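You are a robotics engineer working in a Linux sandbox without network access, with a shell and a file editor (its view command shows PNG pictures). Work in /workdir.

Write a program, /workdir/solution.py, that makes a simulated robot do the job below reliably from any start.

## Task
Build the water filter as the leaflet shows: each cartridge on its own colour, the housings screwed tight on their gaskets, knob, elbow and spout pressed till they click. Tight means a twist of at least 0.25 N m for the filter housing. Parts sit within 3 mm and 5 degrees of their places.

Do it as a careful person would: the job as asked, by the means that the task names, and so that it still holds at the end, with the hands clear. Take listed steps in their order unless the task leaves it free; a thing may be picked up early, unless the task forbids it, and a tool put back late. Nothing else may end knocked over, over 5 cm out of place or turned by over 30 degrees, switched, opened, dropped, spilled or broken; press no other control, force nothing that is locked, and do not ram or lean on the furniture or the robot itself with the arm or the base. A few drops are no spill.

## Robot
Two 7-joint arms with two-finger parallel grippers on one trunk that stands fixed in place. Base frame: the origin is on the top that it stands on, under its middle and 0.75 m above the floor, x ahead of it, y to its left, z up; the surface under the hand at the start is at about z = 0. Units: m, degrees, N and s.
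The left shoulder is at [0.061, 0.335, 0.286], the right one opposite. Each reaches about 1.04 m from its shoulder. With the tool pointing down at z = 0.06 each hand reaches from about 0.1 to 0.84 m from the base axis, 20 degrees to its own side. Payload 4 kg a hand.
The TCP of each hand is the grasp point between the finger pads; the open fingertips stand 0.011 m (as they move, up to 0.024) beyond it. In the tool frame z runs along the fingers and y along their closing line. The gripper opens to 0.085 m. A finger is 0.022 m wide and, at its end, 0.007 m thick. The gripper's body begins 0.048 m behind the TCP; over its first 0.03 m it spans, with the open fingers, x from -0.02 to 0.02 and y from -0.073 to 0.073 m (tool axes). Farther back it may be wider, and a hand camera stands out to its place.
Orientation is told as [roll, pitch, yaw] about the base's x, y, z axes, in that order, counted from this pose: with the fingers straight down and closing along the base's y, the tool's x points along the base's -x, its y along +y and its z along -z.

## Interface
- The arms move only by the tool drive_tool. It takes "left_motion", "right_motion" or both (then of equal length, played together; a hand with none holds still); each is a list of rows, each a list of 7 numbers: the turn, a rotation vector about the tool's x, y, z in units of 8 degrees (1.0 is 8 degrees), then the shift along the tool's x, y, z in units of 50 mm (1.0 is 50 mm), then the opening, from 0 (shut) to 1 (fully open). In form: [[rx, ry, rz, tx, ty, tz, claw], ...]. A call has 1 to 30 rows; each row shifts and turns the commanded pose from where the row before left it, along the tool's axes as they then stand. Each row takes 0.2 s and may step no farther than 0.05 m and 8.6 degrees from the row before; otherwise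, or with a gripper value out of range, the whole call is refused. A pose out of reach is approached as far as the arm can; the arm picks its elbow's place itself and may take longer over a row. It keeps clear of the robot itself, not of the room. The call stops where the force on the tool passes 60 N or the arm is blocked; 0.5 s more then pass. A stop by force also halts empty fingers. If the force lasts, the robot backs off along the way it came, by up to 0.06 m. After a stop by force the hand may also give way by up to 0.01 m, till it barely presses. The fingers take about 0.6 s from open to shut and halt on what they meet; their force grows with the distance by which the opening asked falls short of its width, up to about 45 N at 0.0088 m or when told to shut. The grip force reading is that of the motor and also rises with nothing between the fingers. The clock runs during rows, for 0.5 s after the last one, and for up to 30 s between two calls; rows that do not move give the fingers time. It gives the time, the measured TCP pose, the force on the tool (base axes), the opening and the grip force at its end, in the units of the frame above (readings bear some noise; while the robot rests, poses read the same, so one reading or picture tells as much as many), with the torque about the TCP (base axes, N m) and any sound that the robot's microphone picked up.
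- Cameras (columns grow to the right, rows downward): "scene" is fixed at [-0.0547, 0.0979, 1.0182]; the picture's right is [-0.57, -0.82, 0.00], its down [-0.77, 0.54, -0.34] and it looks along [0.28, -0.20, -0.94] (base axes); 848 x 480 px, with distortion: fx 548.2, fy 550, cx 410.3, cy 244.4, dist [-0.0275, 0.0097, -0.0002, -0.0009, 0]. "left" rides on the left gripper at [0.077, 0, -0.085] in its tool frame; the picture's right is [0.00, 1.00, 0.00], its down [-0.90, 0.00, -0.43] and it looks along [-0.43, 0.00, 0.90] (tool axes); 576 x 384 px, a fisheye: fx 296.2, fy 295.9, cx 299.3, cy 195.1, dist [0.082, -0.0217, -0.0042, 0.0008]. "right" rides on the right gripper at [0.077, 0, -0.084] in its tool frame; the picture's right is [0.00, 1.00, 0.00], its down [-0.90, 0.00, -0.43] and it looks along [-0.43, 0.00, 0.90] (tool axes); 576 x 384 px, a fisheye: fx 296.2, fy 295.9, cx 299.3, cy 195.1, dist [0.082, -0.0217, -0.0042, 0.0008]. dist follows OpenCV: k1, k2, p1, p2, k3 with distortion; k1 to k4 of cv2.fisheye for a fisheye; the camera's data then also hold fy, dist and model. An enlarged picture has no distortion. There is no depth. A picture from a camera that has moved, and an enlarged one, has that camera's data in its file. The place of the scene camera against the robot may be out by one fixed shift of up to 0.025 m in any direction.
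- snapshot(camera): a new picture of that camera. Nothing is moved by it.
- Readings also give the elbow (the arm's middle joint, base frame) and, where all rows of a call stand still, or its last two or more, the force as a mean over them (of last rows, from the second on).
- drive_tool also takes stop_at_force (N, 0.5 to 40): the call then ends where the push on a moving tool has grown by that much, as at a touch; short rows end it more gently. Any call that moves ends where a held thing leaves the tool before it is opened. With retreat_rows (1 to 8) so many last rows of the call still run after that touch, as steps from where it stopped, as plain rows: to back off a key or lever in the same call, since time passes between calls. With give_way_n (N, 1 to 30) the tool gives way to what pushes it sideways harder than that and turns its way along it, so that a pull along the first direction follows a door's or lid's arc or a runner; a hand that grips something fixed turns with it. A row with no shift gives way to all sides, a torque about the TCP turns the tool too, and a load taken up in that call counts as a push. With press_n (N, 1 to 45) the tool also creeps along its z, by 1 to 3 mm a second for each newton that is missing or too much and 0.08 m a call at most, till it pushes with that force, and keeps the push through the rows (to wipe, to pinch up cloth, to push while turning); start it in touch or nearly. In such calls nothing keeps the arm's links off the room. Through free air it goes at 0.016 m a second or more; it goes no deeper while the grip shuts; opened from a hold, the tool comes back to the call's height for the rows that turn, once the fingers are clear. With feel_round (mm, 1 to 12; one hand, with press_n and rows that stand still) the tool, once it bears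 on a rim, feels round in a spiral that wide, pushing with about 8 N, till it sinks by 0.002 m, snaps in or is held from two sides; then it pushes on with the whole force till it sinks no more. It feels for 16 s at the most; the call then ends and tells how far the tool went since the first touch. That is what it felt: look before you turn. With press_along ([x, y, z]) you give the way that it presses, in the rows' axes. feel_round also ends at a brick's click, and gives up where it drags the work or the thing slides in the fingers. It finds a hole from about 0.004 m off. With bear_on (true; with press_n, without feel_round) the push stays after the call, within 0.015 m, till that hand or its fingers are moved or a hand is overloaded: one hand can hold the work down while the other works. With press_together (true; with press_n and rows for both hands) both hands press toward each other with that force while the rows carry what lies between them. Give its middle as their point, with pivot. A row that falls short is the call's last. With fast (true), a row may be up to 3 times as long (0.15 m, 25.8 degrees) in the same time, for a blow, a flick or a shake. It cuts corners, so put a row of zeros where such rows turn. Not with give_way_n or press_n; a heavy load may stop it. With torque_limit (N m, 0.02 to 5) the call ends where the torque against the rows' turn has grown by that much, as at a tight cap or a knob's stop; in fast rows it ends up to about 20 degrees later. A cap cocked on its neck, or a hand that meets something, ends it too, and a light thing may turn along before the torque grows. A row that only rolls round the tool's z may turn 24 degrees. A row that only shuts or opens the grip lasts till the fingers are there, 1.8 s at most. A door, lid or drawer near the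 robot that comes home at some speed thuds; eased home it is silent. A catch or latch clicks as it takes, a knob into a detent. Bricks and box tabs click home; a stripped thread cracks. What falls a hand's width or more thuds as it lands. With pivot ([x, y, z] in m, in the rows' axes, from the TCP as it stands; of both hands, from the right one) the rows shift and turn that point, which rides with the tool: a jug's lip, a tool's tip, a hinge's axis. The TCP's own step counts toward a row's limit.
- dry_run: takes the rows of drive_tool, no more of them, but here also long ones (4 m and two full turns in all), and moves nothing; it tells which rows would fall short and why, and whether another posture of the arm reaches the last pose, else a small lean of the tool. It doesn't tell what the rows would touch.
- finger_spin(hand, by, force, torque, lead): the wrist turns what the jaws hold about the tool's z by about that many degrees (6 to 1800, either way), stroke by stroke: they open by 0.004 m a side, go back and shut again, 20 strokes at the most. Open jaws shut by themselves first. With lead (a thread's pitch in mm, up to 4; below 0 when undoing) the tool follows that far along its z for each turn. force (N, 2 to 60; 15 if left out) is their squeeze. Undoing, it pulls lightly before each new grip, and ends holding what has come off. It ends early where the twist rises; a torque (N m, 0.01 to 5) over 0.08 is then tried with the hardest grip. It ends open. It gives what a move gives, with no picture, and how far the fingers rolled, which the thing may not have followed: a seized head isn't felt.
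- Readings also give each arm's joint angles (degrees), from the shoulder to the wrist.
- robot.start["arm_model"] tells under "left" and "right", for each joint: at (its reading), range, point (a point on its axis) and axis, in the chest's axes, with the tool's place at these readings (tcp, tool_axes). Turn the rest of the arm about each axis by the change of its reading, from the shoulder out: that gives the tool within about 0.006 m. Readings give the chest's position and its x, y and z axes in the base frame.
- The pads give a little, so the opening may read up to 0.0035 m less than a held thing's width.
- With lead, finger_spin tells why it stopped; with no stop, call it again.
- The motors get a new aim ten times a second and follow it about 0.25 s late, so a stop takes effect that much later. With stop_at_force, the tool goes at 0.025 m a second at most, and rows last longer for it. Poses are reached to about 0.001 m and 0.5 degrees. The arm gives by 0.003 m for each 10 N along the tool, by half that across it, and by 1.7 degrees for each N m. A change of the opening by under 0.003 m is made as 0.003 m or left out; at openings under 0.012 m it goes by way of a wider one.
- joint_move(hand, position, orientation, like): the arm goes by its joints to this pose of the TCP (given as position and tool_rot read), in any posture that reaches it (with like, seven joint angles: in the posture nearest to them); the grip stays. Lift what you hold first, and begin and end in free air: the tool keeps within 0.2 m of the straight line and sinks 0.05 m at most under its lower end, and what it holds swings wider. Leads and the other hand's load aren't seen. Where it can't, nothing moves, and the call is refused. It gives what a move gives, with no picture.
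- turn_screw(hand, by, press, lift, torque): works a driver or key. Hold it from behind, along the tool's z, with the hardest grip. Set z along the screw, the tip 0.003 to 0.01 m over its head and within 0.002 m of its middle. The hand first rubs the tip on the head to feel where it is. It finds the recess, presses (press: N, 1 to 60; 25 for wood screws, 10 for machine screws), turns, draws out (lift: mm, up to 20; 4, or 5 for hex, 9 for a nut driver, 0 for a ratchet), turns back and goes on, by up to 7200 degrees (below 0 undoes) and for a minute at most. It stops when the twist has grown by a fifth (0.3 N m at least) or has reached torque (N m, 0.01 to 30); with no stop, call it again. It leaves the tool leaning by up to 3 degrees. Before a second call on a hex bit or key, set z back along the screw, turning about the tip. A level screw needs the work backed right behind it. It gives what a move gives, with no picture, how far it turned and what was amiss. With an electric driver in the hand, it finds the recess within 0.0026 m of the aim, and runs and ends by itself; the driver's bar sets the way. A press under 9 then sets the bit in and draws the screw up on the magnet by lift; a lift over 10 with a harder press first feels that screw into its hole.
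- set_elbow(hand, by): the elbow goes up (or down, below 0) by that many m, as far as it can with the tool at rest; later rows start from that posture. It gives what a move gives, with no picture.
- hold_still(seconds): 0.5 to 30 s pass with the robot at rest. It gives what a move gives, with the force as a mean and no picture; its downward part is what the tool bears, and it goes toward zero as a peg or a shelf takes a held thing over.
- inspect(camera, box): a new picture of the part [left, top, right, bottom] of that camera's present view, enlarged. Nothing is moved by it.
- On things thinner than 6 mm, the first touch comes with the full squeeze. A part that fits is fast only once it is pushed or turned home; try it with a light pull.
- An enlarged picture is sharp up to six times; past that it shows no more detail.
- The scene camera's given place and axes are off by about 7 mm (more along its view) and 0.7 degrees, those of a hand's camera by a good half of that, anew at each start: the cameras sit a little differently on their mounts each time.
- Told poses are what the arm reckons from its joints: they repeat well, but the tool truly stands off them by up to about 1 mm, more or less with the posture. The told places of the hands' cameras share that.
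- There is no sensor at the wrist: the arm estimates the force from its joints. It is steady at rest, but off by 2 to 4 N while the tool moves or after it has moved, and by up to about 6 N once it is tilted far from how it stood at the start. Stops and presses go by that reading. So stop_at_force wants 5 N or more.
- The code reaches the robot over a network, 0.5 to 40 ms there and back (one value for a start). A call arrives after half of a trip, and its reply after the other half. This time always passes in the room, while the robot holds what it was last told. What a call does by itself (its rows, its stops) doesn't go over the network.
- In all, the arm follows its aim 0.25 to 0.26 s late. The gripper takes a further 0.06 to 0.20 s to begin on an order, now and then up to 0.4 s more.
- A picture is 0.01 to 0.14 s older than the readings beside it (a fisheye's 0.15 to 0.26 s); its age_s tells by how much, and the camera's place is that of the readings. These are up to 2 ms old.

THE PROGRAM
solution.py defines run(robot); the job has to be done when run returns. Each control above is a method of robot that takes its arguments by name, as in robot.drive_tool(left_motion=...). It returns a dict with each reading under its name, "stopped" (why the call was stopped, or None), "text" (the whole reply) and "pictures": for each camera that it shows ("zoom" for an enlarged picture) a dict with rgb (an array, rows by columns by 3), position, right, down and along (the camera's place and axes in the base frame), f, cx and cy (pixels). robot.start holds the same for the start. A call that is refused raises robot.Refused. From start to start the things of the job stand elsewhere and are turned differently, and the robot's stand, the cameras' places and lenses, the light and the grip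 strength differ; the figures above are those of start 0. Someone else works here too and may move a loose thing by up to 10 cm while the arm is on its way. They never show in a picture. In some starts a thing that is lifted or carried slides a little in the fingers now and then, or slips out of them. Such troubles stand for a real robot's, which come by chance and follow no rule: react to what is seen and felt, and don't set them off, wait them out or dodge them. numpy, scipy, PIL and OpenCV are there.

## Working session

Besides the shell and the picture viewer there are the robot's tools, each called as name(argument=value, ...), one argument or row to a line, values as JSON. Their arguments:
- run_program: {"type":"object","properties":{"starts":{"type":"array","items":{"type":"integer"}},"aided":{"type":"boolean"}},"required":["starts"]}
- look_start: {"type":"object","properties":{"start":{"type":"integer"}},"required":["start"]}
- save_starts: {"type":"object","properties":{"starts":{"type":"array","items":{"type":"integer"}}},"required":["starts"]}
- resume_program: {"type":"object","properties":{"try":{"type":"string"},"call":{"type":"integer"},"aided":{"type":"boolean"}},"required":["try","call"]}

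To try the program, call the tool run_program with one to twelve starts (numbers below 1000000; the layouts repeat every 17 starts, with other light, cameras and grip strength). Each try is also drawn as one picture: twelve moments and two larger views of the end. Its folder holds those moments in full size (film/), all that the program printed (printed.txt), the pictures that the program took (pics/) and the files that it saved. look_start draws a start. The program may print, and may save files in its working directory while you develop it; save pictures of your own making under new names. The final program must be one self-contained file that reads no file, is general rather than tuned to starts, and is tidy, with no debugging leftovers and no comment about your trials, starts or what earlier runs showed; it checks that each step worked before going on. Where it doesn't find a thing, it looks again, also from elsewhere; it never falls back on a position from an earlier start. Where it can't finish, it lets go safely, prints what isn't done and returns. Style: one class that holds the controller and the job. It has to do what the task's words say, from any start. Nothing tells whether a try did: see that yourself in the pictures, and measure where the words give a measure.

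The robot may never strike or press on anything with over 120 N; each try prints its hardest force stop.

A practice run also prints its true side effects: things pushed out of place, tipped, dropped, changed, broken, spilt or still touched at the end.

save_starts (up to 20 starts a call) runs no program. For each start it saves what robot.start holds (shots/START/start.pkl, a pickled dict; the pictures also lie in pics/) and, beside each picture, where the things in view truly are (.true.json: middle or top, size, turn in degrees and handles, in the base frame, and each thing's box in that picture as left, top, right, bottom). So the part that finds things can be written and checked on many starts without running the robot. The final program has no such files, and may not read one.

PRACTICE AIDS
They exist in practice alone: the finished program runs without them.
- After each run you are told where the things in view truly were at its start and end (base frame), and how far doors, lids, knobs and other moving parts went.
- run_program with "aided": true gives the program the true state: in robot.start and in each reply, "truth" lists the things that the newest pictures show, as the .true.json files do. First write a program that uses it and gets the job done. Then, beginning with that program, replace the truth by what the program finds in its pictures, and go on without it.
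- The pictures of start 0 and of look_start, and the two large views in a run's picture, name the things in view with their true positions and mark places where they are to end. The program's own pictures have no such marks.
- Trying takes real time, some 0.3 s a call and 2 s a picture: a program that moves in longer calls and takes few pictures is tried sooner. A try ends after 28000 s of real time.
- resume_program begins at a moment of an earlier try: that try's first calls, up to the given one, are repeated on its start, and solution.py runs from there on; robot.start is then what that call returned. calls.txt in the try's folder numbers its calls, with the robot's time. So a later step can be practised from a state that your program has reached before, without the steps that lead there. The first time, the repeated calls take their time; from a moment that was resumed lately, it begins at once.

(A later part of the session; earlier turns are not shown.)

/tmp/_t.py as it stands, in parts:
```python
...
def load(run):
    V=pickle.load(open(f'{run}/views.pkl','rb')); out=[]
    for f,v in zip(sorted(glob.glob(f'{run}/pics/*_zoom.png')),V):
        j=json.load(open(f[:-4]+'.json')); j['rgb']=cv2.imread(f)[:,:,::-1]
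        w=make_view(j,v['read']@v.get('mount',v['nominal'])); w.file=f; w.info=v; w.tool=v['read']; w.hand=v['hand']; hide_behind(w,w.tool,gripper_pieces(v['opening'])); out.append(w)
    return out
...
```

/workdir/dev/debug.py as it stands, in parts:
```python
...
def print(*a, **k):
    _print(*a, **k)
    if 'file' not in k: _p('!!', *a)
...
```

```bash
cd /workdir; cat src/a_geom.py src/b_wire.py
```

```text
"""Builds the water filter of the leaflet with two arms and their hand cameras.

Things are found by matching wire models to the edges in enlarged pictures. Each grasp is planned
for reach and clearance at both ends, and each part is measured in the fingers before it is fitted.
Poses are 4 x 4 matrices, lengths are in m and angles in degrees.
"""
from itertools import groupby, permutations
from types import SimpleNamespace as Record

import cv2
import numpy as np
from scipy.spatial import cKDTree
from scipy.spatial.transform import Rotation

inv, norm = np.linalg.inv, np.linalg.norm
X, Y, Z = np.eye(3)
HANDS = ("left", "right")


# ---------------------------------------------------------------- geometry

def shift(x=0.0, y=0.0, z=0.0):
    """Translations; the arguments may be arrays."""
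    xyz = np.stack(np.broadcast_arrays(x, y, z), -1)
    pose = np.tile(np.eye(4), xyz.shape[:-1] + (1, 1))
    pose[..., :3, 3] = xyz
    return pose


def turn(axis, degrees):
    """Rotations about an axis; the angle may be an array."""
    vectors = np.radians(degrees)[..., None] * np.asarray(axis, float)
    pose = np.tile(np.eye(4), vectors.shape[:-1] + (1, 1))
    pose[..., :3, :3] = Rotation.from_rotvec(vectors.reshape(-1, 3)).as_matrix().reshape(vectors.shape + (3,))
    return pose


def frame(position, axes):
    pose = shift(*position)
    pose[:3, :3] = axes
    return pose


def moved(pose, step):
    """The pose shifted by step[:3] and turned about its own origin by the rotation vector step[3:]."""
    return frame(pose[:3, 3] + step[:3], Rotation.from_rotvec(step[3:]).as_matrix() @ pose[:3, :3])


def apply(pose, points):
    return np.asarray(points, float) @ np.swapaxes(pose[..., :3, :3], -1, -2) + (
        pose[..., None, :3, 3] if np.ndim(points) > 1 else pose[..., :3, 3])


def rotation_between(a, b):
    """The rotation vector, in degrees and in a's axes, that turns a into b."""
    return Rotation.from_matrix(a[:3, :3].T @ b[:3, :3]).as_rotvec(degrees=True)


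def distance(a, b):
    return norm(a[..., :3, 3] - b[..., :3, 3], axis=-1)


def lean(pose):
    """The angle between a pose's z axis and the vertical."""
    return np.degrees(np.arccos(np.clip(pose[..., 2, 2], -1, 1)))


def heading(vector):
    return np.degrees(np.arctan2(vector[..., 1], vector[..., 0]))


def raised(pose, level):
    return shift(z=np.maximum(level - pose[..., 2, 3], 0)) @ pose


def wrap(degrees):
    return (degrees + 180) % 360 - 180


DOWN = turn(Y, 180)


# ---------------------------------------------------------------- arm kinematics

def arm_layout(model, chest):
    """Shoulder place, link lengths and joint senses, from the arm stretched out at zero angles."""
    pose, points, axes = chest, [], []
    for point, axis, at in zip(model["point"], model["axis"], model["at"]):
        points.append(apply(pose, point))
        axes.append(pose[:3, :3] @ axis)
        pose = pose @ shift(*point) @ turn(np.array(axis) / norm(axis), -at) @ inv(shift(*point))
    heights = [points[1][2], points[3][2], points[5][2], apply(pose, model["tcp"])[2]]
    return Record(shoulder=np.array([*points[0][:2], heights[0]]), links=np.diff(heights),
                  sense=np.sign([axis[2 - i % 2] for i, axis in enumerate(axes)]),
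                  limits=np.array(model["range"], float))


def arm_forward(arm, joints):
    """The elbow, wrist and tool poses at these joint angles."""
    angles = np.moveaxis(np.asarray(joints) * arm.sense, -1, 0)
    elbow = shift(*arm.shoulder) @ turn(Z, angles[0]) @ turn(Y, angles[1]) @ shift(z=arm.links[0])
    wrist = elbow @ turn(Z, angles[2]) @ turn(Y, angles[3]) @ shift(z=arm.links[1])
    tool = wrist @ turn(Z, angles[4]) @ turn(Y, angles[5]) @ shift(z=arm.links[2]) @ turn(Z, angles[6] + 180)
    return elbow, wrist, tool


def euler_angles(pose):
    """The turns about z, y and z again that make up a rotation."""
    return np.stack([heading(pose[..., :3, 2]), lean(pose), heading(pose[..., 2, :2] * [-1, 1])], -1)


def arm_inverse(arm, tool, swivel=0):
    """Joint angles for tool poses, with the elbow up or swung aside by swivel.

    Also tells by how many degrees they keep off limits and singularities.
    """
    upper, fore, hand = arm.links
    span = tool[..., :3, 3] - hand * tool[..., :3, 2] - arm.shoulder
    length, radius = norm(span, axis=-1), norm(span[..., :2], axis=-1)
    bend = np.arccos(np.clip((length ** 2 - upper ** 2 - fore ** 2) / (2 * upper * fore), -1, 1))
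    lift = np.arctan2(radius, span[..., 2]) - np.arctan2(fore * np.sin(bend), upper + fore * np.cos(bend))
    bend, lift = np.degrees(bend), np.degrees(lift)
    upper_arm = turn(span / length[..., None], swivel) @ turn(Z, heading(span)) @ turn(Y, lift)
    shoulder = euler_angles(upper_arm)
    shoulder = np.where(abs(shoulder[..., 2:]) > 90, wrap(shoulder * [1, -1, 1] + [180, 0, 180]), shoulder)
    wrist = euler_angles(np.swapaxes(upper_arm @ turn(Y, bend), -1, -2) @ tool @ turn(Z, 180))
    joints = np.concatenate([shoulder, bend[..., None], wrist], -1) * arm.sense
    room = np.minimum(joints - arm.limits[:, 0], arm.limits[:, 1] - joints) - [25, 0, 0, 0, 50, 0, 12]
    return joints, np.minimum(room.min(-1), np.minimum(bend - 20, wrist[..., 1] - 4))


def posture(arm, tools):
    """For coming down on tool poses: the cost of the best posture, infinite if there is none, and its swivel."""
    swivels, costs = np.array([0, 30, -30]), []
    for swivel in swivels:
        joints, room = arm_inverse(arm, np.array([raised(tools, level) for level in (0, 0.14, 0.28)]), swivel)
        cost = np.maximum(15 - room.min(0), 0) / 8 + 1.5 * (abs(joints[..., 6]).max(0) / 150) ** 4 + abs(swivel) / 25
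        costs.append(np.where((room.min(0) > 0) & (np.ptp(joints, axis=0).max(-1) < 60), cost, np.inf))
    return np.min(costs, axis=0), swivels[np.argmin(costs, axis=0)]


def fingertip(opening):
    """How far the fingertips stand beyond the TCP at this opening."""
    return np.sqrt(0.0571 ** 2 - (opening / 2 - 0.0049) ** 2) - 0.0325


# ---------------------------------------------------------------- pictures

def make_view(picture, camera):
    """An enlarged (pinhole) picture. Its veil holds, for each pixel, the depth beyond which nothing shows."""
    rgb = picture["rgb"].astype(np.float32)
    log = np.log(cv2.GaussianBlur(rgb, (0, 0), 0.9) + 0.25 * rgb.mean() + 1)
    veil = np.pad(np.full(np.subtract(rgb.shape[:2], 6), 9, np.float32), 3)
    return Record(rgb=rgb, log=log, veil=veil, maps={}, camera=camera, f=picture["f"],
                  centre=np.array([picture["cx"], picture["cy"]]))


def hide_behind(view, pose, pieces):
    """Adds convex pieces to the view's veil."""
    for piece in pieces:
        depth = apply(inv(view.camera) @ pose, piece)[:, 2]
        if depth.min() > 0.02:
            outline = cv2.convexHull(pixels(view, apply(pose, piece)).astype(np.int32))
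            covered = cv2.fillConvexPoly(np.zeros(view.veil.shape, np.uint8), outline, 1) > 0
            view.veil[covered] = np.minimum(view.veil[covered], depth.max() + 0.002)


def camera_pose(picture):
    axes = np.array([picture["right"], picture["down"], picture["along"]]).T
    return frame(picture["position"], Rotation.from_matrix(axes).as_matrix())


def pixels(view, points):
    local = apply(inv(view.camera), points)
    return view.centre + view.f * local[..., :2] / np.maximum(local[..., 2:], 1e-3)


def sample(image, at):
    at = at.astype(np.float32)
    return cv2.remap(image, at[..., 0], at[..., 1], cv2.INTER_LINEAR, borderMode=cv2.BORDER_REPLICATE)


def colour_at(view, points):
    """The median colour at some points, as two hues and a lightly weighted brightness."""
    red, green, blue = np.log(np.median(sample(view.rgb, pixels(view, points)[None])[0], axis=0) + 8)
    return np.array([red - green, blue - green, 0.3 * green])


# ---------------------------------------------------------------- wire models
# A model has one row per edge point: place, tangent, the normals of the two faces that meet there,
# and a radius. A row without faces always shows.
# A row with a radius stands for the outline of a rounded edge or tube about that place.

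SHOWS = 0.2  # the least score of a thing that is looked at from near by


def wire(places, tangents, face_a, face_b, radius):
    rows = np.column_stack(np.broadcast_arrays(places, tangents, face_a, face_b))
    return np.vstack([np.column_stack([rows, np.full(len(rows), r)]) for r in np.unique([radius, -radius])])


def ring(z, radius, up=1, out=1, count=24, rounding=0.0):
    """A circle about z, between a flat face that looks up or down and a wall that looks out or in."""
    radial = turn(Z, np.arange(count) * 360 / count)[:, :3, 0]
    return wire(z * Z + radius * radial, np.cross(Z, radial), up * Z, out * radial, rounding)


def edge(a, b, face_a, face_b, count=8, rounding=0.0):
    a, way = np.array(a, float), np.subtract(b, a)
    return wire(a + np.outer(np.arange(0.5, count) / count, way), way / norm(way), face_a, face_b, rounding)


def tube(a, b, radius, count=8):
    return edge(a, b, 0 * Z, 0 * Z, count, radius)


def rectangle(x, y, z, up=1, count=8, rounding=0.0):
    """The four level edges of a block with these half widths."""
    return np.vstack([placed(turn(Z, 90 * k), edge((a, -b, z), (a, b, z), up * Z, X, count, rounding))
                      for k, (a, b) in enumerate(2 * [(x, y), (y, x)])])


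def placed(pose, *models):
    model = np.vstack(models)
    model[:, :3] = apply(pose, model[:, :3])
    model[:, 3:12] = (model[:, 3:12].reshape(-1, 3) @ pose[:3, :3].T).reshape(-1, 9)
    return model


def project(view, model, poses):
    """How a model's points show in a view, for poses in the camera's frame."""
    model, poses = model.astype(poses.dtype), poses.reshape(-1, 4, 4)
    back, origin = poses[:, :3, :3].transpose(0, 2, 1), poses[:, None, :3, 3]
    points, tangents = model[:, :3] @ back + origin, model[:, 3:6] @ back
    eye = -(origin @ poses[:, :3, :3])[:, 0]
    seen = np.zeros(points.shape[:2], bool)
    for normals in (model[:, 6:9], model[:, 9:12]):
        seen |= eye @ normals.T > (model[:, :3] * normals).sum(1)
    seen |= ~model[:, 6:12].any(1)
    rounded = model[:, 12] != 0
    if rounded.any():
        side = np.cross(tangents[:, rounded], points[:, rounded])
        size = np.sqrt(np.maximum((side * side).sum(-1) - model[rounded, 12] ** 2, 1e-8))
        side *= (np.sign(model[rounded, 12]) / size)[..., None]
        points[:, rounded] += side * abs(model[rounded, 12:])
        side = side @ poses[:, :3, :3]
        seen[:, rounded] = np.minimum(*((side * model[rounded, k:k + 3]).sum(-1) for k in (6, 9))) > -0.05
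    depth = np.maximum(points[..., 2], 0.01)
    flat = points[..., :2] / depth[..., None]
    at = flat * view.f + view.centre.astype(poses.dtype)
    height, width = view.rgb.shape[:2]
    cells = (np.clip(at[..., 1] + 0.5, 0, height - 1).astype(np.int32) * width
             + np.clip(at[..., 0] + 0.5, 0, width - 1).astype(np.int32))
    return Record(at=at, tangents=tangents[..., :2] - flat * tangents[..., 2:], depth=depth, cells=cells,
                  facing=seen, seen=seen & (depth < view.veil.take(cells)))


def nearest_edges(view, at, normals, span):
    """Along each normal, the offset in pixels of the best edge within span, and how distinct it is (0 to 1)."""
    steps = np.arange(-np.ceil(span) - 1.5, np.ceil(span) + 2, 0.5)
    lines = at[:, None] + steps[:, None] * normals[:, None]
    aside = (normals[:, ::-1] * [1.5, -1.5])[:, None]
    profile = sum(sample(view.log, lines + k * aside) for k in (-1, 0, 1)) / 3
    slope = norm(profile[:, 2:] - profile[:, :-2], axis=2)
    before, peak, after, steps = slope[:, :-2], slope[:, 1:-1], slope[:, 2:], steps[2:-2]
    merit = (peak >= before) * (peak > after) * np.minimum(peak, 0.12) * np.exp(-(steps / span) ** 2)
    best = np.arange(len(at)), merit.argmax(1)
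    bulge = np.minimum(before - 2 * peak + after, -1e-9)[best]
    offsets = steps[best[1]] + 0.25 * (before - after)[best] / bulge
    return offsets, (merit[best] > 0) * np.clip((peak[best] - 0.012) / 0.025, 0, 1)


def adjust(sights, place, sigma, spans):
    """Fits unknowns to the edges in pictures.

    sights lists pairs of view and model; place(unknowns) gives each model's pose in its camera's frame;
    sigma tells how far each unknown may stray from zero; spans are the search widths, round by round.
    """
    sigma = np.maximum(np.asarray(sigma, float), 1e-7)
    unknowns = np.zeros(len(sigma))
    for span in spans:
        poses = np.array([place(unknowns + step) for step in 1e-6 * np.eye(len(sigma) + 1, len(sigma), -1)])
        slopes, offsets, weights, widths = [], [], [], []
        for index, (view, model) in enumerate(sights):
            shown = project(view, model, poses[:, index])
            use = np.flatnonzero(shown.seen[0])
            if len(use) < 8:
                continue
            at, tangents = shown.at[:, use], shown.tangents[0, use]
            normals = tangents[:, ::-1] * [1, -1] / (norm(tangents, axis=1, keepdims=True) + 1e-9)
            width = max(np.broadcast_to(span, len(sights))[index] * view.f / np.median(shown.depth[0, use]), 2.0)
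            offset, weight = nearest_edges(view, at[0], normals, width)
            slopes.append(((at[1:] - at[0]) * normals).sum(-1).T / 1e-6)
            offsets.append(offset)
            weights.append(weight)
            widths.append(np.full(len(use), width))
        if not slopes:
            break
        slopes, offsets, weights, widths = map(np.concatenate, (slopes, offsets, weights, widths))
        step = np.zeros(len(sigma))
        for part in (1, 0.7, 0.5, 0.35, 0.25, 0.25):
            trust = weights / (1 + ((offsets - slopes @ step) / (part * widths)) ** 2) ** 2 / (0.4 * widths) ** 2
            step = np.linalg.solve(slopes.T @ (trust[:, None] * slopes) + np.diag(sigma ** -2),
                                   slopes.T @ (trust * offsets) - unknowns / sigma ** 2)
        unknowns += step
    return unknowns


def edge_map(view, reach):
    """For twelve directions, how much more than its surroundings each pixel lies near an edge that runs so."""
    if "gaps" not in view.maps:
        dx, dy = (cv2.Sobel(view.log, cv2.CV_32F, k, 1 - k, scale=125) for k in (1, 0))
        along = np.degrees(np.arctan2(2 * (dx * dy).sum(2), (dx * dx - dy * dy).sum(2))) / 2 + 90
        on_edge = cv2.Canny(dx.astype(np.int16), dy.astype(np.int16), 22, 40, L2gradient=True) > 0
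        view.maps["gaps"] = [cv2.distanceTransform(np.uint8(~(on_edge & (abs(wrap(2 * (along - angle))) < 34))),
                                                   cv2.DIST_L2, 3) for angle in np.arange(7.5, 180, 15)]
    if reach not in view.maps:
        near = [np.maximum(1 - (gap / reach) ** 2, 0) for gap in view.maps["gaps"]]
        view.maps[reach] = np.array([layer - cv2.blur(layer, (6 * reach + 25,) * 2) for layer in near])
    return view.maps[reach]


def bare_room(view):
    """For each pixel, how many pixels away the nearest marked edge or the picture's border is."""
    smooth = cv2.GaussianBlur(view.log, (0, 0), 1)
    slope = norm([cv2.Sobel(smooth, cv2.CV_32F, k, 1 - k, scale=1 / 8) for k in (1, 0)], axis=0).max(2)
    return cv2.distanceTransform(np.uint8((slope < 0.035) & (view.veil > 1)), cv2.DIST_L2, 5)


def match(views, model, poses, slack, gain=None, share=0.8):
    """For many poses, the mean gain of the model's points: by default, for lying within slack of an edge.

    Where less than this share of the points is in sight, the rest of the share counts as missed.
    """
    poses = poses.reshape(-1, 4, 4)
    middles = apply(poses, model[:, :3].mean(0))
    hits, count, whole = np.zeros((3, len(poses)))
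    for view in views:
        inside = np.flatnonzero((abs(pixels(view, middles) - len(view.veil) / 2) < 0.6 * len(view.veil)).all(1))
        if not len(inside):
            continue
        reach = int(np.clip(slack * view.f / np.median(norm(middles[inside] - view.camera[:3, 3], axis=1)), 2, 30))
        for batch in np.array_split(inside, 1 + len(inside) * len(model) // 50000):
            shown = project(view, model, (inv(view.camera) @ poses[batch]).astype(np.float32))
            if gain:
                gains = gain(view, shown)
            else:
                way = np.arctan2(shown.tangents[..., 1], shown.tangents[..., 0]) * (12 / np.pi) + 24
                gains = edge_map(view, reach).take(way.astype(np.int32) % 12 * view.veil.size + shown.cells)
            hits[batch] += (shown.seen * gains).sum(1)
            count[batch] += shown.seen.sum(1)
            whole[batch] = np.maximum(whole[batch], shown.facing.sum(1))
    return hits / np.maximum(count, share * whole + 0.01)


def contrast(weights, need, *pairs, leans=(0, 180)):
    """A test that a mix of log red, green and blue is higher by need on one model than on its partner.

    Poses that lean otherwise than given pass untested.
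    """
    model = np.vstack([pair[side] for side in (0, 1) for pair in pairs])

    def gain(view, shown):
        if weights not in view.maps:
            view.maps[weights] = view.log @ np.float32(weights)
        inner, outer = np.split(view.maps[weights].take(shown.cells), 2, axis=1)
        shown.seen, shown.facing = (np.logical_and(*np.split(mask, 2, axis=1)) for mask in (shown.seen, shown.facing))
        return np.clip((inner - outer) / need, -0.5, 1)

    def test(views, poses):
        poses = poses.reshape(-1, 4, 4)
        scores, due = np.ones(len(poses)), (lean(poses) >= leans[0]) & (lean(poses) <= leans[1])
        scores[due] = match(views, model, poses[due], 0, gain)
        return scores

    return test


def likeness(views, kind, pose):
    """How well the pictures show the part at this pose."""
    painted = np.prod([np.clip(1.3 * test(views, pose)[0], 0, 1) for test in kind.contrasts])
    return match(views, kind.wires, pose, 0.002)[0] * painted


def refine(views, model, pose, sigma, span):
    """The pose, fitted to the edges. It may stray by sigma: three lengths and three angles, in base axes."""
    middle = shift(*model[:, :3].mean(0))

    def pose_at(step):
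        return moved(pose @ middle, step) @ inv(middle)

    return pose_at(adjust([(view, model) for view in views],
                          lambda step: [inv(view.camera) @ pose_at(step) for view in views],
                          [*sigma[:3], *np.radians(sigma[3:])], np.geomspace(span, 0.0005, 7)))


def best_fit(view, model, poses, sigma):
    """The likeliest of some poses, refined, and its score."""
    poses = poses.reshape(-1, 4, 4)
    pose = refine([view], model, poses[match([view], model, poses, 0.002, share=0.3).argmax()], sigma, 0.002)
    return match([view], model, pose, 0.001, share=0.3)[0], pose


def search(views, kind, poses, step):
    """The distinct likely poses of a part, starting from a grid of poses, as (score, pose) with the best first."""
    for test in kind.contrasts:
        poses = poses[test(views, poses) > 0.3]
    for every, keep in ((7, 20000), (1, 1500)):
        poses = poses[np.argsort(-match(views, kind.wires[::every], poses, step))[:keep]]
    found = []
    while len(poses) and len(found) < 14:
        pose = refine(views, kind.wires, poses[0], (0.01, 0.01, 0.003, 0.5, 0.5, 10), 1.2 * step)
        found.append((likeness(views, kind, pose), pose))
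        alike = poses[:, :3, 2 if kind.round else 1] @ poses[0, :3, 2 if kind.round else 1] > 0.8
        poses = poses[~(alike & (distance(poses, poses[0]) < 0.02))]
    return sorted(found, key=lambda entry: -entry[0])
```

```bash
cd /workdir; cat dev/debug.py dev/mk.sh dev/fits.py; ls dev
```

```text
# ======== development logging ========
import pickle as _pk, traceback as _tb, time as _tm
np.set_printoptions(precision=4, suppress=True, linewidth=250)
_LOG = open('log.txt', 'w'); _S = Record(n=0, job=None, fits=[], pics=0)
def _p(*a): print('%6.1f' % _S.job.state['time_s'], *a, file=_LOG, flush=True)
def _ps(p): return '(%.1f %.1f %.1f|%.1f %.1f %.1f)' % (*p[:3, 3] * 1e3, *Rotation.from_matrix(p[:3, :3]).as_rotvec(degrees=True))
def _draw(view, model, pose, text):
    im = view.rgb[:, :, ::-1].astype(np.uint8).copy(); q = project(view, model, inv(view.camera) @ pose)
    for u in q.at[0][q.seen[0]]: cv2.circle(im, (int(u[0] * 16), int(u[1] * 16)), 16, (0, 255, 255), -1, cv2.LINE_AA, 4)
    _S.n += 1; cv2.putText(im, '%d %s' % (_S.n, text), (5, 22), 0, .7, (255, 255, 255), 2); cv2.imwrite('fit%03d.jpg' % _S.n, im)
_bf = best_fit
def best_fit(view, model, poses, sigma):
    s, p = _bf(view, model, poses, sigma); name = next((k.name for k in PARTS if k.wires is model), 'base')
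    _draw(view, model, p, '%s %.2f' % (name, s)); _S.last = '#%d %.2f' % (_S.n, s)
    _S.fits.append(dict(n=_S.n, pic=view.pic, name=name, camera=view.camera, tool=view.tool, pose=p, score=s, veil=cv2.imencode('.png', np.uint16(np.minimum(view.veil, 6) * 1e4))[1], model=model if name == 'base' else None, prior=poses.reshape(-1,4,4)[len(poses.reshape(-1,4,4))//2]))
    return s, p
def _wrap(name, before=None, after=None):
    f = getattr(FilterBuilder, name)
    def g(self, *a, **k):
        _S.job = self; c = before(self, *a, **k) if before else None
        r = f(self, *a, **k)
        if after: after(self, r, c, *a, **k)
        return r
    setattr(FilterBuilder, name, g)
def _call(J, r, c, control, **k):
    st = J.state; h = k.get('hand') or ('left' if 'left_motion' in k else 'right' if 'right_motion' in k else None)
    if not h: return
    ex = [l[:260] for l in st['text'].split('\n') if not l.startswith(('left', 'right', 'time_s', 'chest', 'stops so', 'stopped in'))]
    o = {a: b for a, b in k.items() if a in ('stop_at_force', 'press_n', 'feel_round')}
    _p('      .', control[0], h[0], len(k.get(h + '_motion', [])), (np.array(st[h + '_position']) * 1e3).round(1).tolist(), 'F', st[h + '_contact_force'], 'T', st[h + '_ft_torque'][2], 'w', st[h + '_gripper_width'], 'q', [round(st[h + '_joint angles'][i]) for i in (2, 6)], *o.values(), (st['stopped'] or '')[:110], *ex)
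_wrap('call', after=_call)
def _look(J, r, c, *a, **k): _S.pics += 1; r.pic = _S.pics
_wrap('look', after=_look)
_wrap('follow', lambda J, t, *a: t.pose, lambda J, r, c, t, *a: _p('   follow', t.kind.name, _S.last, r, 'd', _ps(frame(middle(t.kind, t.pose) - middle(t.kind, c), t.pose[:3, :3] @ c[:3, :3].T))))
_wrap('follow_load', lambda J, v: J.load.grip, lambda J, r, c, v: _p('   load', _S.last, 'd', _ps(frame(J.load.grip[:3, 3] - c[:3, 3], J.load.grip[:3, :3] @ c[:3, :3].T))))
_wrap('examine', after=lambda J, r, c, t, h, seat, *a: _p('   examine', _S.last, _ps(J.offset(t, seat)), 'lean %.1f' % lean(J.offset(t, seat)), t.fast))
_wrap('settle', after=lambda J, r, c, h, g, w=.0005: w < .001 and _p('      . settled', _ps(inv(g) @ J.tool(h))))
_wrap('detect', lambda J, *a: len(J.things), lambda J, r, c, v, k, *a: [(_p('  found', k.name, middle(k, t.pose), 'lean %d' % lean(t.pose), '%.2f' % likeness([J.veiled(x, t) for x in v], k, t.pose), t.colour if k is CARTRIDGE else '')) for t in J.things[c:]])
_wrap('calibrate', lambda J, h: J.mounts[h], lambda J, r, c, h: _p('calibrated', h, _ps(inv(c) @ J.mounts[h]), 'base', _ps(J.base.pose), np.round(J.neck_colours, 2).tolist()))
_wrap('choose', after=lambda J, r, *a: _p('  plan', r.thing.kind.name, r.hand, 'cost %.1f tilt %d w %.3f' % (r.cost, 180 - lean(r.thing.pose @ r.grasp), r.width), middle(r.thing.kind, r.thing.pose), 'lean %d' % lean(r.thing.pose), '' if r.stop is None else 'via ' + _ps(r.stop)))
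_wrap('install', lambda J, k, s: _p('INSTALL', k.name))
for _n in ('insert', 'tighten', 'push_home', 'survey', 'find_base', 'set_down'): _wrap(_n, lambda J, *a, _n=_n, **k: _p('  ' + _n))
_wrap('press', after=lambda J, r, *a: _p('   press', r))
_print = print
def print(*a, **k):
    _print(*a, **k)
    if 'file' not in k: _p('!!', *a)
def run(robot):
    J = _S.job = FilterBuilder(robot)
    if ONLY:
        inst = J.install; J.install = lambda k, s: k.name in ONLY and inst(k, s)
    try: J.build()
    except Exception: _p(_tb.format_exc()); _print('crashed')
    _p('END cpu %d' % _tm.process_time())
    _pk.dump(_S.fits, open('fits.pkl', 'wb'))
#!/bin/bash
# dev/mk.sh final | dev/mk.sh [only kinds...]
cd /workdir
if [ "$1" = final ]; then cat src/[a-e]_*.py > solution.py; else (cat src/[a-e]_*.py dev/debug.py; echo "ONLY='$*'.split()") > solution.py; fi
python3 -m pyflakes solution.py 2>/dev/null | head; python3 -c "import runpy,os;os.chdir('/tmp');runpy.run_path('/workdir/solution.py')"
import sys,cv2,numpy as np
run=sys.argv[1]; ns=sys.argv[3:]; nc=int(sys.argv[2])
ims=[cv2.resize(cv2.imread(f'{run}/fit{int(n):03d}.jpg'),(1600//max(nc,3),)*2,interpolation=cv2.INTER_AREA) for n in ns]
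ims+=[ims[0]*0]*(-len(ims)%nc)
cv2.imwrite('/workdir/pics/a.png',np.vstack([np.hstack(ims[i:i+nc]) for i in range(0,len(ims),nc)]))
cal.py
core0.py
debug.py
det.py
e1.py
e2.py
e3.py
e4.py
e5.py
fing.py
fits.py
g1.py
g2.py
lib0.py
lib1.py
mk.sh
mock0.py
mont.py
mounts.pkl
plan.py
r.sh
t1.py
things0.pkl
things11.pkl
things15.pkl
things18.pkl
things21.pkl
things26.pkl
things29.pkl
things8.pkl
tools.py
vis.py
x1.py
x2.npy
```

```bash
cd /workdir; grep -n -i "gasket" dev/e*.py | head -20; grep -n "INSTALL gasket" runs/013_start7/log.txt; awk '/INSTALL gasket/{f=1} f' runs/013_start7/log.txt | cut -c1-230 | head -60
```

```text
dev/e3.py:30:    # gasket by its outer rim
dev/e3.py:35:    x.rel(h,[0,0,0.03],3); x.show(h,'lift'); x.zoom(h,E+[0,0,0.015],0.045); x.truth('gasket',h)
dev/e4.py:5:    # gasket by its wall: closing along world x
dev/e4.py:9:    x.rel(h,[0,0,0.03],3); x.show(h,'lift'); x.zoom(h,C+[0,0,0.01],0.045); x.truth('gasket',h)
dev/e4.py:12:    x.move(h,T+[0,0,0.07],R); x.fine(h,T+[0,0,0.004],R); x.zoom(h,N,0.045); x.truth('gasket',h)
dev/e4.py:17:    x.grip(h,0.22); x.show(h,'open'); x.rel(h,[0,0,0.03],3); x.zoom(h,N,0.045); x.truth('gasket',h)
138: 210.9 INSTALL gasket
 210.9 INSTALL gasket
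 210.9   plan gasket right cost 0.5 tilt 0 w 0.006 [0.3347 0.0708 0.0121] lean 0 
 212.6       . d r 2 [424.9, -198.3, 140.1] F [-0.8, 1.1, -0.4] T -0.17 w 0.0403 q [0, 16] 
 214.8       . j r 0 [356.1, 58.3, 139.7] F [0.5, 0.5, 0.2] T -0.18 w 0.0403 q [-1, 7] 
 216.1       . d r 4 [356.8, 57.5, 53.5] F [-0.3, 1.6, -1.5] T -0.13 w 0.0403 q [-1, 6] 
 217.4       . d r 3 [356.8, 57.5, 53.5] F [-0.2, 1.6, -1.6] T -0.13 w 0.0204 q [-1, 6] 
 218.4    follow gasket #17 0.59 True d (-0.4 -0.7 0.3|-0.3 0.1 -0.0)
 219.3       . d r 1 [356.0, 58.2, 53.3] F [-0.1, 1.6, -1.6] T -0.15 w 0.0204 q [-1, 6] 
 220.0       . d r 1 [356.8, 57.5, 53.2] F [-0.2, 1.6, -2.1] T -0.02 w 0.0204 q [-2, 7] 
 220.7       . d r 1 [355.6, 57.8, 54.0] F [-0.7, 1.1, -0.7] T -0.17 w 0.0204 q [-1, 6] 
 221.4       . d r 1 [356.3, 57.2, 53.9] F [-0.7, 0.7, -0.6] T -0.2 w 0.0204 q [-1, 6] 
 221.4       . settled (-0.3 0.4 -0.4|-0.1 -0.2 -0.0)
 222.7       . d r 4 [356.3, 57.5, 35.8] F [0.9, 1.7, -0.6] T -0.04 w 0.0204 q [-2, 6] 8 
 223.7    follow gasket #18 0.54 True d (-0.0 -0.2 0.0|-0.1 0.1 -0.0)
 223.7       . settled (0.1 0.2 -0.0|0.3 0.1 -0.0)
 225.2       . d r 3 [356.2, 57.5, 36.2] F [1.2, 1.8, -0.4] T -0.06 w 0.0059 q [-2, 6] 
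 227.1       . d r 7 [356.6, 58.3, 65.7] F [-0.4, 1.7, 0.3] T -0.16 w 0.0059 q [-2, 6] 20 
 227.1   insert
 228.3       . d r 3 [356.0, 57.4, 140.2] F [0.5, 2.1, -0.4] T -0.04 w 0.0059 q [-2, 6] 
 229.8       . j r 0 [375.6, -82.5, 140.0] F [-0.4, 1.7, -2.0] T -0.13 w 0.0059 q [0, 12] 
 230.7       . d r 2 [375.7, -82.5, 103.9] F [-0.4, 1.2, 0.0] T 0.06 w 0.0059 q [0, 12] 
 231.7    load #19 0.60 d (-0.6 0.0 -0.6|0.3 0.2 -0.0)
 231.7    follow base #20 0.57 True d (0.3 -0.1 -0.3|-0.0 -0.0 0.0)
 233.4       . d r 6 [375.5, -82.3, 81.8] F [-0.1, 0.6, 0.0] T -0.01 w 0.0 q [0, 11] 8 stopped in row 5 (right hand): the held thing left the tool; the commanded pose is now the measured one
 234.3       . d r 2 [376.0, -81.8, 77.1] F [-0.5, 0.8, 0.5] T -0.06 w 0.0 q [0, 11] 8 
 235.3 !! gasket: the gasket doesn't show in the hand
 236.8       . d r 3 [376.1, -81.7, 77.2] F [-0.5, 0.7, 0.5] T -0.06 w 0.0207 q [0, 11] 
 236.8   survey
 237.8       . d r 2 [375.6, -82.3, 120.4] F [-1.2, 1.9, -0.5] T -0.06 w 0.0207 q [0, 11] 
 241.6       . j r 0 [381.0, -528.4, 252.0] F [-0.8, 2.5, 0.4] T -0.11 w 0.0207 q [1, 7] 
 245.2       . j r 0 [0.2, -629.3, 380.2] F [0.8, 0.4, -0.5] T -0.1 w 0.0207 q [18, 1] 
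 248.8       . j l 0 [347.6, -53.1, 340.8] F [-0.6, 0.1, -2.0] T -0.12 w 0.0851 q [-2, 0] 
 251.9       . j l 0 [331.9, -126.1, 340.7] F [0.1, -0.4, 0.3] T -0.07 w 0.0851 q [0, 0] 
 255.8       . j l 0 [193.8, 15.6, 341.0] F [-0.7, -2.0, 0.7] T -0.08 w 0.0851 q [-6, 1] 
 260.0       . j l 0 [267.4, 180.2, 341.1] F [-0.2, -0.2, 0.2] T -0.05 w 0.0851 q [0, 1] 
 261.0   found gasket [0.336  0.1598 0.0057] lean 0 0.46 
 261.0   plan gasket left cost 1.0 tilt 0 w 0.006 [0.3376 0.2394 0.0109] lean 0 
 267.9       . j l 0 [361.2, 231.1, 80.2] F [0.2, 0.5, -0.6] T -0.08 w 0.0851 q [2, -85] 
 268.8       . d l 2 [361.9, 230.6, 51.1] F [-0.6, -0.4, -0.3] T -0.05 w 0.0851 q [2, -85] 
 270.5       . d l 3 [361.2, 229.9, 51.6] F [0.5, 0.0, -0.4] T -0.13 w 0.0207 q [2, -85] 
 271.5    follow gasket #22 0.68 True d (-0.8 -1.4 2.2|0.0 0.1 -0.0)
 272.4       . d l 1 [361.4, 230.0, 54.1] F [0.5, 0.7, -1.1] T -0.1 w 0.0207 q [2, -85] 
 273.1       . d l 1 [359.3, 229.7, 54.2] F [0.1, 0.4, -0.6] T -0.1 w 0.0207 q [2, -85] 
 273.8       . d l 1 [360.9, 229.0, 54.2] F [-0.9, 0.1, -0.3] T -0.06 w 0.0207 q [2, -84] 
 273.8       . settled (-0.2 0.4 -0.0|0.0 -0.4 0.1)
 275.1       . d l 4 [360.6, 229.0, 36.5] F [-0.3, -0.9, 0.7] T -0.05 w 0.0207 q [3, -85] 8 
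 276.1    follow gasket #23 0.72 True d (0.1 -0.1 -0.2|-0.0 -0.0 0.0)
 277.0       . d l 1 [360.9, 229.5, 36.5] F [0.4, -0.3, 0.1] T -0.02 w 0.0207 q [2, -84] 
 277.7       . d l 1 [360.7, 229.5, 36.4] F [1.0, -0.8, -0.6] T 0.02 w 0.0207 q [2, -85] 
 277.7       . settled (0.2 -0.1 0.2|-0.2 0.1 0.2)
 279.2       . d l 3 [360.7, 229.5, 36.4] F [0.6, -0.8, -0.6] T -0.08 w 0.0059 q [2, -85] 
 280.9       . d l 6 [361.1, 229.9, 67.0] F [-0.2, 0.1, -0.7] T -0.16 w 0.0059 q [1, -87] 20 
 280.9   insert
 282.3       . d l 3 [360.7, 229.1, 139.8] F [0.5, 0.1, 0.2] T -0.08 w 0.0059 q [2, -88] 
 283.4       . j l 0 [361.1, 227.4, 139.6] F [-0.1, -1.1, -0.6] T -0.06 w 0.0 q [2, -87] stopped (left hand): the held thing left the tool; the commanded pose is now the measured one heard: thud stopped (left hand): the held thing
 283.4 !! gasket: stopped (left hand): the held thing left the tool; the commanded pose is now the measured one
 284.7       . d l 3 [361.1, 227.5, 139.5] F [0.0, -1.2, -0.6] T -0.07 w 0.0207 q [2, -87] 
 284.7   survey
 289.9       . j l 0 [322.9, 242.1, 340.8] F [0.3, 0.4, -1.7] T -0.15 w 0.0207 q [2, 0] 
 291.6       . d l 3 [322.9, 242.1, 340.6] F [0.5, 0.3, -1.7] T -0.13 w 0.0851 q [2, 0] 
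```

```bash
cd /workdir; ls runs/ runs/013_start7 | head -40; cat dev/e3.py | head -70; python3 - <<E
import json
d=json.load(open('shots/7/pics/000_scene.true.json')) if __import__('os').path.exists('shots/7/pics/000_scene.true.json') else None
print(json.dumps(d)[:2500])
E
```

```text
runs/:
002_start2
003_start2
004_start2
005_start2
006_start2
007_start2
008_start2
009_start2
010_start0
010_start15
010_start8
011_start0
011_start11
011_start15
011_start8
012_start18
012_start21
012_start26
012_start29
013_start7
014_start7

runs/013_start7:
calls.txt
film
film.png
fit001.jpg
fit002.jpg
fit003.jpg
fit004.jpg
fit005.jpg
fit006.jpg
fit007.jpg
fit008.jpg
fit009.jpg
fit010.jpg
fit011.jpg
fit012.jpg
fit013.jpg
def run(robot):
    x=Y(robot); h='right'
    x.jm('left',[0.3,0.3,0.3],rpy(0,0,90))
    # elbow: nose points to -y at yaw 180; must point to base +y
    R=rpy(0,0,90); E=np.array([0.305,-0.4805,0.050])
    x.jm(h,E+[0,0,0.17],R); x.fine(h,E+[0,0,0.05],R,claw=0.5); x.zoom(h,E,0.03)
    x.fine(h,E,R); x.zoom(h,E,0.03); x.grip(h,0); x.show(h,'grip'); x.zoom(h,E,0.03)
    x.rel(h,[0,0,0.03],3); x.show(h,'lift'); x.zoom(h,E+[0,0,.03],0.03); x.truth('elbow',h)
    x.move(h,E+[0,0,0.15],R)
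    R=rpy(0,0,90+BY+180); T=bp(-0.11,0.042,0.089)
    x.jm(h,T+[0,0,0.1],R); x.fine(h,T+[0,0,0.01],R); x.zoom(h,T-[0,0,0.025],0.04); x.truth('elbow',h)
    for i in range(16):
        x.rel(h,[0,0,-0.005 if i<2 else -0.002]); x.show(h,'dn')
        if x.st[h+'_contact_force'][2]>45: break
    x.grip(h,0,3); x.show(h,'still'); x.zoom(h,T-[0,0,0.025],0.04);x.truth('elbow',h)
    x.grip(h,0.5); x.show(h,'open'); x.rel(h,[0,0,0.12],4); x.truth('elbow',h)
    # knob
    R=rpy(0,0,90); E=np.array([0.305,-0.415,0.035])
    x.jm(h,E+[0,0,0.17],R); x.fine(h,E+[0,0,0.05],R,claw=0.6)
    x.fine(h,E,R); x.grip(h,0); x.show(h,'grip'); x.zoom(h,E,0.03)
    x.move(h,E+[0,0,0.15],R)
    R=rpy(0,0,130); T=bp(0.044,0.042,0.087)
    x.jm(h,T+[0,0,0.1],R); x.fine(h,T+[0,0,0.004],R); x.zoom(h,T-[0,0,0.025],0.04); x.truth('knob',h)
    x.rel(h,[0,0,-0.03],10,stop_at_force=8); x.show(h,'touch')
    x.rel(h,[0,0,0],15,press_n=20); x.show(h,'press20')
    x.rel(h,[0,0,0],15,press_n=45); x.show(h,'press45')
    x.grip(h,0.6); x.show(h,'open'); x.rel(h,[0,0,0.12],4); x.truth('knob',h); x.truth('base',h)
    x.jm(h,[0.35,-0.5,0.3],rpy(0,0,90))
    h='left'
    # gasket by its outer rim
    R=rpy(0,0,90); E=np.array([0.297,0.021,0.030])
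    x.jm(h,E+[0,0,0.15],R); x.fine(h,E+[0,0,0.03],R,claw=0.78); x.fine(h,E,R); x.zoom(h,E-[0,0,0.015],0.045)
    for w in (0.062,0.058,0.055,0.052,0.049,0.046):
        x.grip(h,w/0.085,2); x.show(h,'grip %g'%w); x.zoom(h,E-[0,0,0.015],0.045)
    x.rel(h,[0,0,0.03],3); x.show(h,'lift'); x.zoom(h,E+[0,0,0.015],0.045); x.truth('gasket',h)
{"time_s": 0.0, "things": [{"name": "water filter base", "centre": [0.384, -0.154, 0.028], "size": [0.28, 0.13, 0.056], "yaw": -91.0, "tilt": 0, "foot_top_z": [0.0, 0.056], "box": [278, 130, 422, 255]}, {"name": "housing gasket", "centre": [0.335, 0.071, 0.014], "size": [0.057, 0.057, 0.003], "yaw": -1.0, "tilt": 0, "foot_top_z": [0.012, 0.015], "box": [262, 261, 291, 289]}, {"name": "sediment cartridge", "centre": [0.236, 0.157, 0.047], "size": [0.035, 0.035, 0.085], "yaw": -1.0, "tilt": 0, "foot_top_z": [0.004, 0.089], "box": [248, 329, 280, 350]}, {"name": "housing gasket", "centre": [0.336, 0.155, 0.014], "size": [0.057, 0.057, 0.003], "yaw": -1.0, "tilt": 0, "foot_top_z": [0.012, 0.015], "box": [227, 285, 256, 314]}, {"name": "carbon cartridge", "centre": [0.238, 0.241, 0.047], "size": [0.035, 0.035, 0.085], "yaw": -1.0, "tilt": 0, "foot_top_z": [0.004, 0.089], "box": [210, 357, 244, 377]}, {"name": "housing gasket", "centre": [0.338, 0.239, 0.014], "size": [0.057, 0.057, 0.003], "yaw": -1.0, "tilt": 0, "foot_top_z": [0.012, 0.015], "box": [192, 311, 221, 341]}, {"name": "mineral cartridge", "centre": [0.235, 0.073, 0.047], "size": [0.035, 0.035, 0.085], "yaw": -1.0, "tilt": 0, "foot_top_z": [0.004, 0.089], "box": [287, 301, 315, 324]}, {"name": "filter housing", "centre": [0.256, -0.365, 0.054], "size": [0.056, 0.056, 0.1], "yaw": 179.0, "tilt": 0, "foot_top_z": [0.004, 0.104], "box": [453, 149, 486, 192]}, {"name": "filter housing",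 "centre": [0.254, -0.451, 0.054], "size": [0.056, 0.056, 0.1], "yaw": 179.0, "tilt": 0, "foot_top_z": [0.004, 0.104], "box": [484, 124, 514, 169]}, {"name": "filter housing", "centre": [0.286, -0.522, 0.032], "size": [0.056, 0.056, 0.1], "yaw": -76.0, "tilt": 90, "foot_top_z": [0.004, 0.06], "box": [491, 96, 520, 125]}, {"name": "swivel spout", "centre": [0.355, -0.533, 0.073], "size": [0.019, 0.065, 0.141], "yaw": 179.0, "tilt": 3, "foot_top_z": [0.001, 0.145], "box": [484, 69, 517, 107]}, {"name": "inlet elbow", "centre": [0.357, -0.435, 0.023], "size": [0.018, 0.035, 0.038], "yaw": 179.0, "tilt": 0, "foot_top_z": [0.004, 0.042], "box": [455, 114, 472, 129]}, {"name": "tap knob", "centre": [0.358, -0.362, 0.015], "size": [0.026, 0.026, 0.022], "yaw": 179.0, "tilt": 0, "foot_top_z": [0.004, 0.026], "box": [430, 135, 442, 150]}, {"name": "filter housing tray", "centre": [0.306, -0.451, 0.011], "size": [0.2, 0.26, 0.021], "yaw": 179.0, "tilt": 0, "foot_top_z": [0.0, 0.021], "box": [409, 74, 525, 207]}, {"name": "water fil
```

```bash
cd /workdir; cat dev/e4.py; python3 dev/fits.py runs/013_start7 3 17 18 19 22 23 20
```

```text
def run(robot):
    x=Y(robot)
    x.jm('right',[0.35,-0.55,0.3],rpy(0,0,90))
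    h='left'
    # gasket by its wall: closing along world x
    R=rpy(0,0,90); C=np.array([0.297,0.021,0.0345]); off=np.array([-0.0252,0,0]); E=C+off
    x.jm(h,E+[0,0,0.15],R); x.fine(h,E+[0,0,0.03],R,claw=0.22); x.fine(h,E,R); x.zoom(h,C-[0,0,0.02],0.045)
    x.grip(h,0); x.show(h,'grip'); x.zoom(h,C-[0,0,0.02],0.045)
    x.rel(h,[0,0,0.03],3); x.show(h,'lift'); x.zoom(h,C+[0,0,0.01],0.045); x.truth('gasket',h)
    x.move(h,E+[0,0,0.12],R)
    N=bp(-0.088,-0.028,0.046); T=N+off+[0,0,0.024]
    x.move(h,T+[0,0,0.07],R); x.fine(h,T+[0,0,0.004],R); x.zoom(h,N,0.045); x.truth('gasket',h)
    for i in range(5):
        x.rel(h,[0,0,-0.0015]); x.show(h,'dn')
        if x.st[h+'_contact_force'][2]>3: break
    x.zoom(h,N,0.045)
    x.grip(h,0.22); x.show(h,'open'); x.rel(h,[0,0,0.03],3); x.zoom(h,N,0.045); x.truth('gasket',h)
    x.rel(h,[0,0,0.08],3)
    # cartridge
    R=rpy(0,0,90); E=np.array([0.197,0.105,0.085])
    x.move(h,E+[0,0,0.1],R,claw=0.75); x.fine(h,E,R); x.grip(h,0); x.show(h,'grip'); x.zoom(h,E,0.045)
    x.rel(h,[0,0,0.11],4); T=N+[0,0,0.081]
    x.move(h,T+[0,0,0.07],R); x.fine(h,T+[0,0,0.008],R); x.zoom(h,N+[0,0,0.04],0.07); x.truth('sediment',h)
    for i in range(14):
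        x.rel(h,[0,0,-0.003]); x.show(h,'dn')
        if x.st[h+'_contact_force'][2]>20: break
    x.grip(h,0.75); x.show(h,'open'); x.rel(h,[0,0,0.1],3); x.truth('sediment',h)
    x.jm(h,[0.3,0.3,0.3],rpy(0,0,90))
    h='right'
    R=rpy(0,0,90); E=np.array([0.203,-0.419,0.095])
    x.p(x.k[h].ik(E,R).round())
    R=Rot.from_rotvec(np.radians(15)*np.array([-0.53,-0.85,0])*-1).as_matrix()@rpy(0,0,148)
    x.p(x.k[h].ik(E,R).round(), R[:,2])
    x.jm(h,E+[0,0,0.15],R); x.move(h,E+[0,0,0.15],R,claw=1);x.fine(h,E,R); x.grip(h,0); x.show(h,'grip'); x.zoom(h,E-[0,0,0.04],0.07)
    x.rel(h,[0,0,0.18],5)
    R=Rot.from_euler('z',75,degrees=True).as_matrix()@R; T=N+[0,0,0.091]
    x.jm(h,T+[0,0,0.12],R); x.fine(h,T+[0,0,0.08],R); x.zoom(h,N+[0,0,0.1],0.09); x.truth('housing',h)
    x.fine(h,T+[0,0,0.004],R); x.zoom(h,N+[0,0,0.04],0.07)
    for i in range(10):
        x.rel(h,[0,0,-0.002]); x.show(h,'dn')
        if x.st[h+'_contact_force'][2]>8: break
    x.grip(h,1); x.show(h,'open'); x.rel(h,[0,0,0.08],3); x.truth('filter housing',h)
    x.jm(h,[0.35,-0.55,0.3],rpy(0,0,90))
    h='left'; R=rpy(0,0,120); T=N+[0,0,0.088]
    x.jm(h,T+[0,0,0.1],R); x.move(h,T+[0,0,0.1],R,claw=1); x.fine(h,T,R); x.zoom(h,N+[0,0,0.04],0.07)
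    for i in range(5):
        x.upd(robot.finger_spin(hand=h,by=360,force=30,torque=0.4,lead=3)); x.show(h,'spin'); x.truth('filter',h)
        x.p(x.st['text'][-400:])
```

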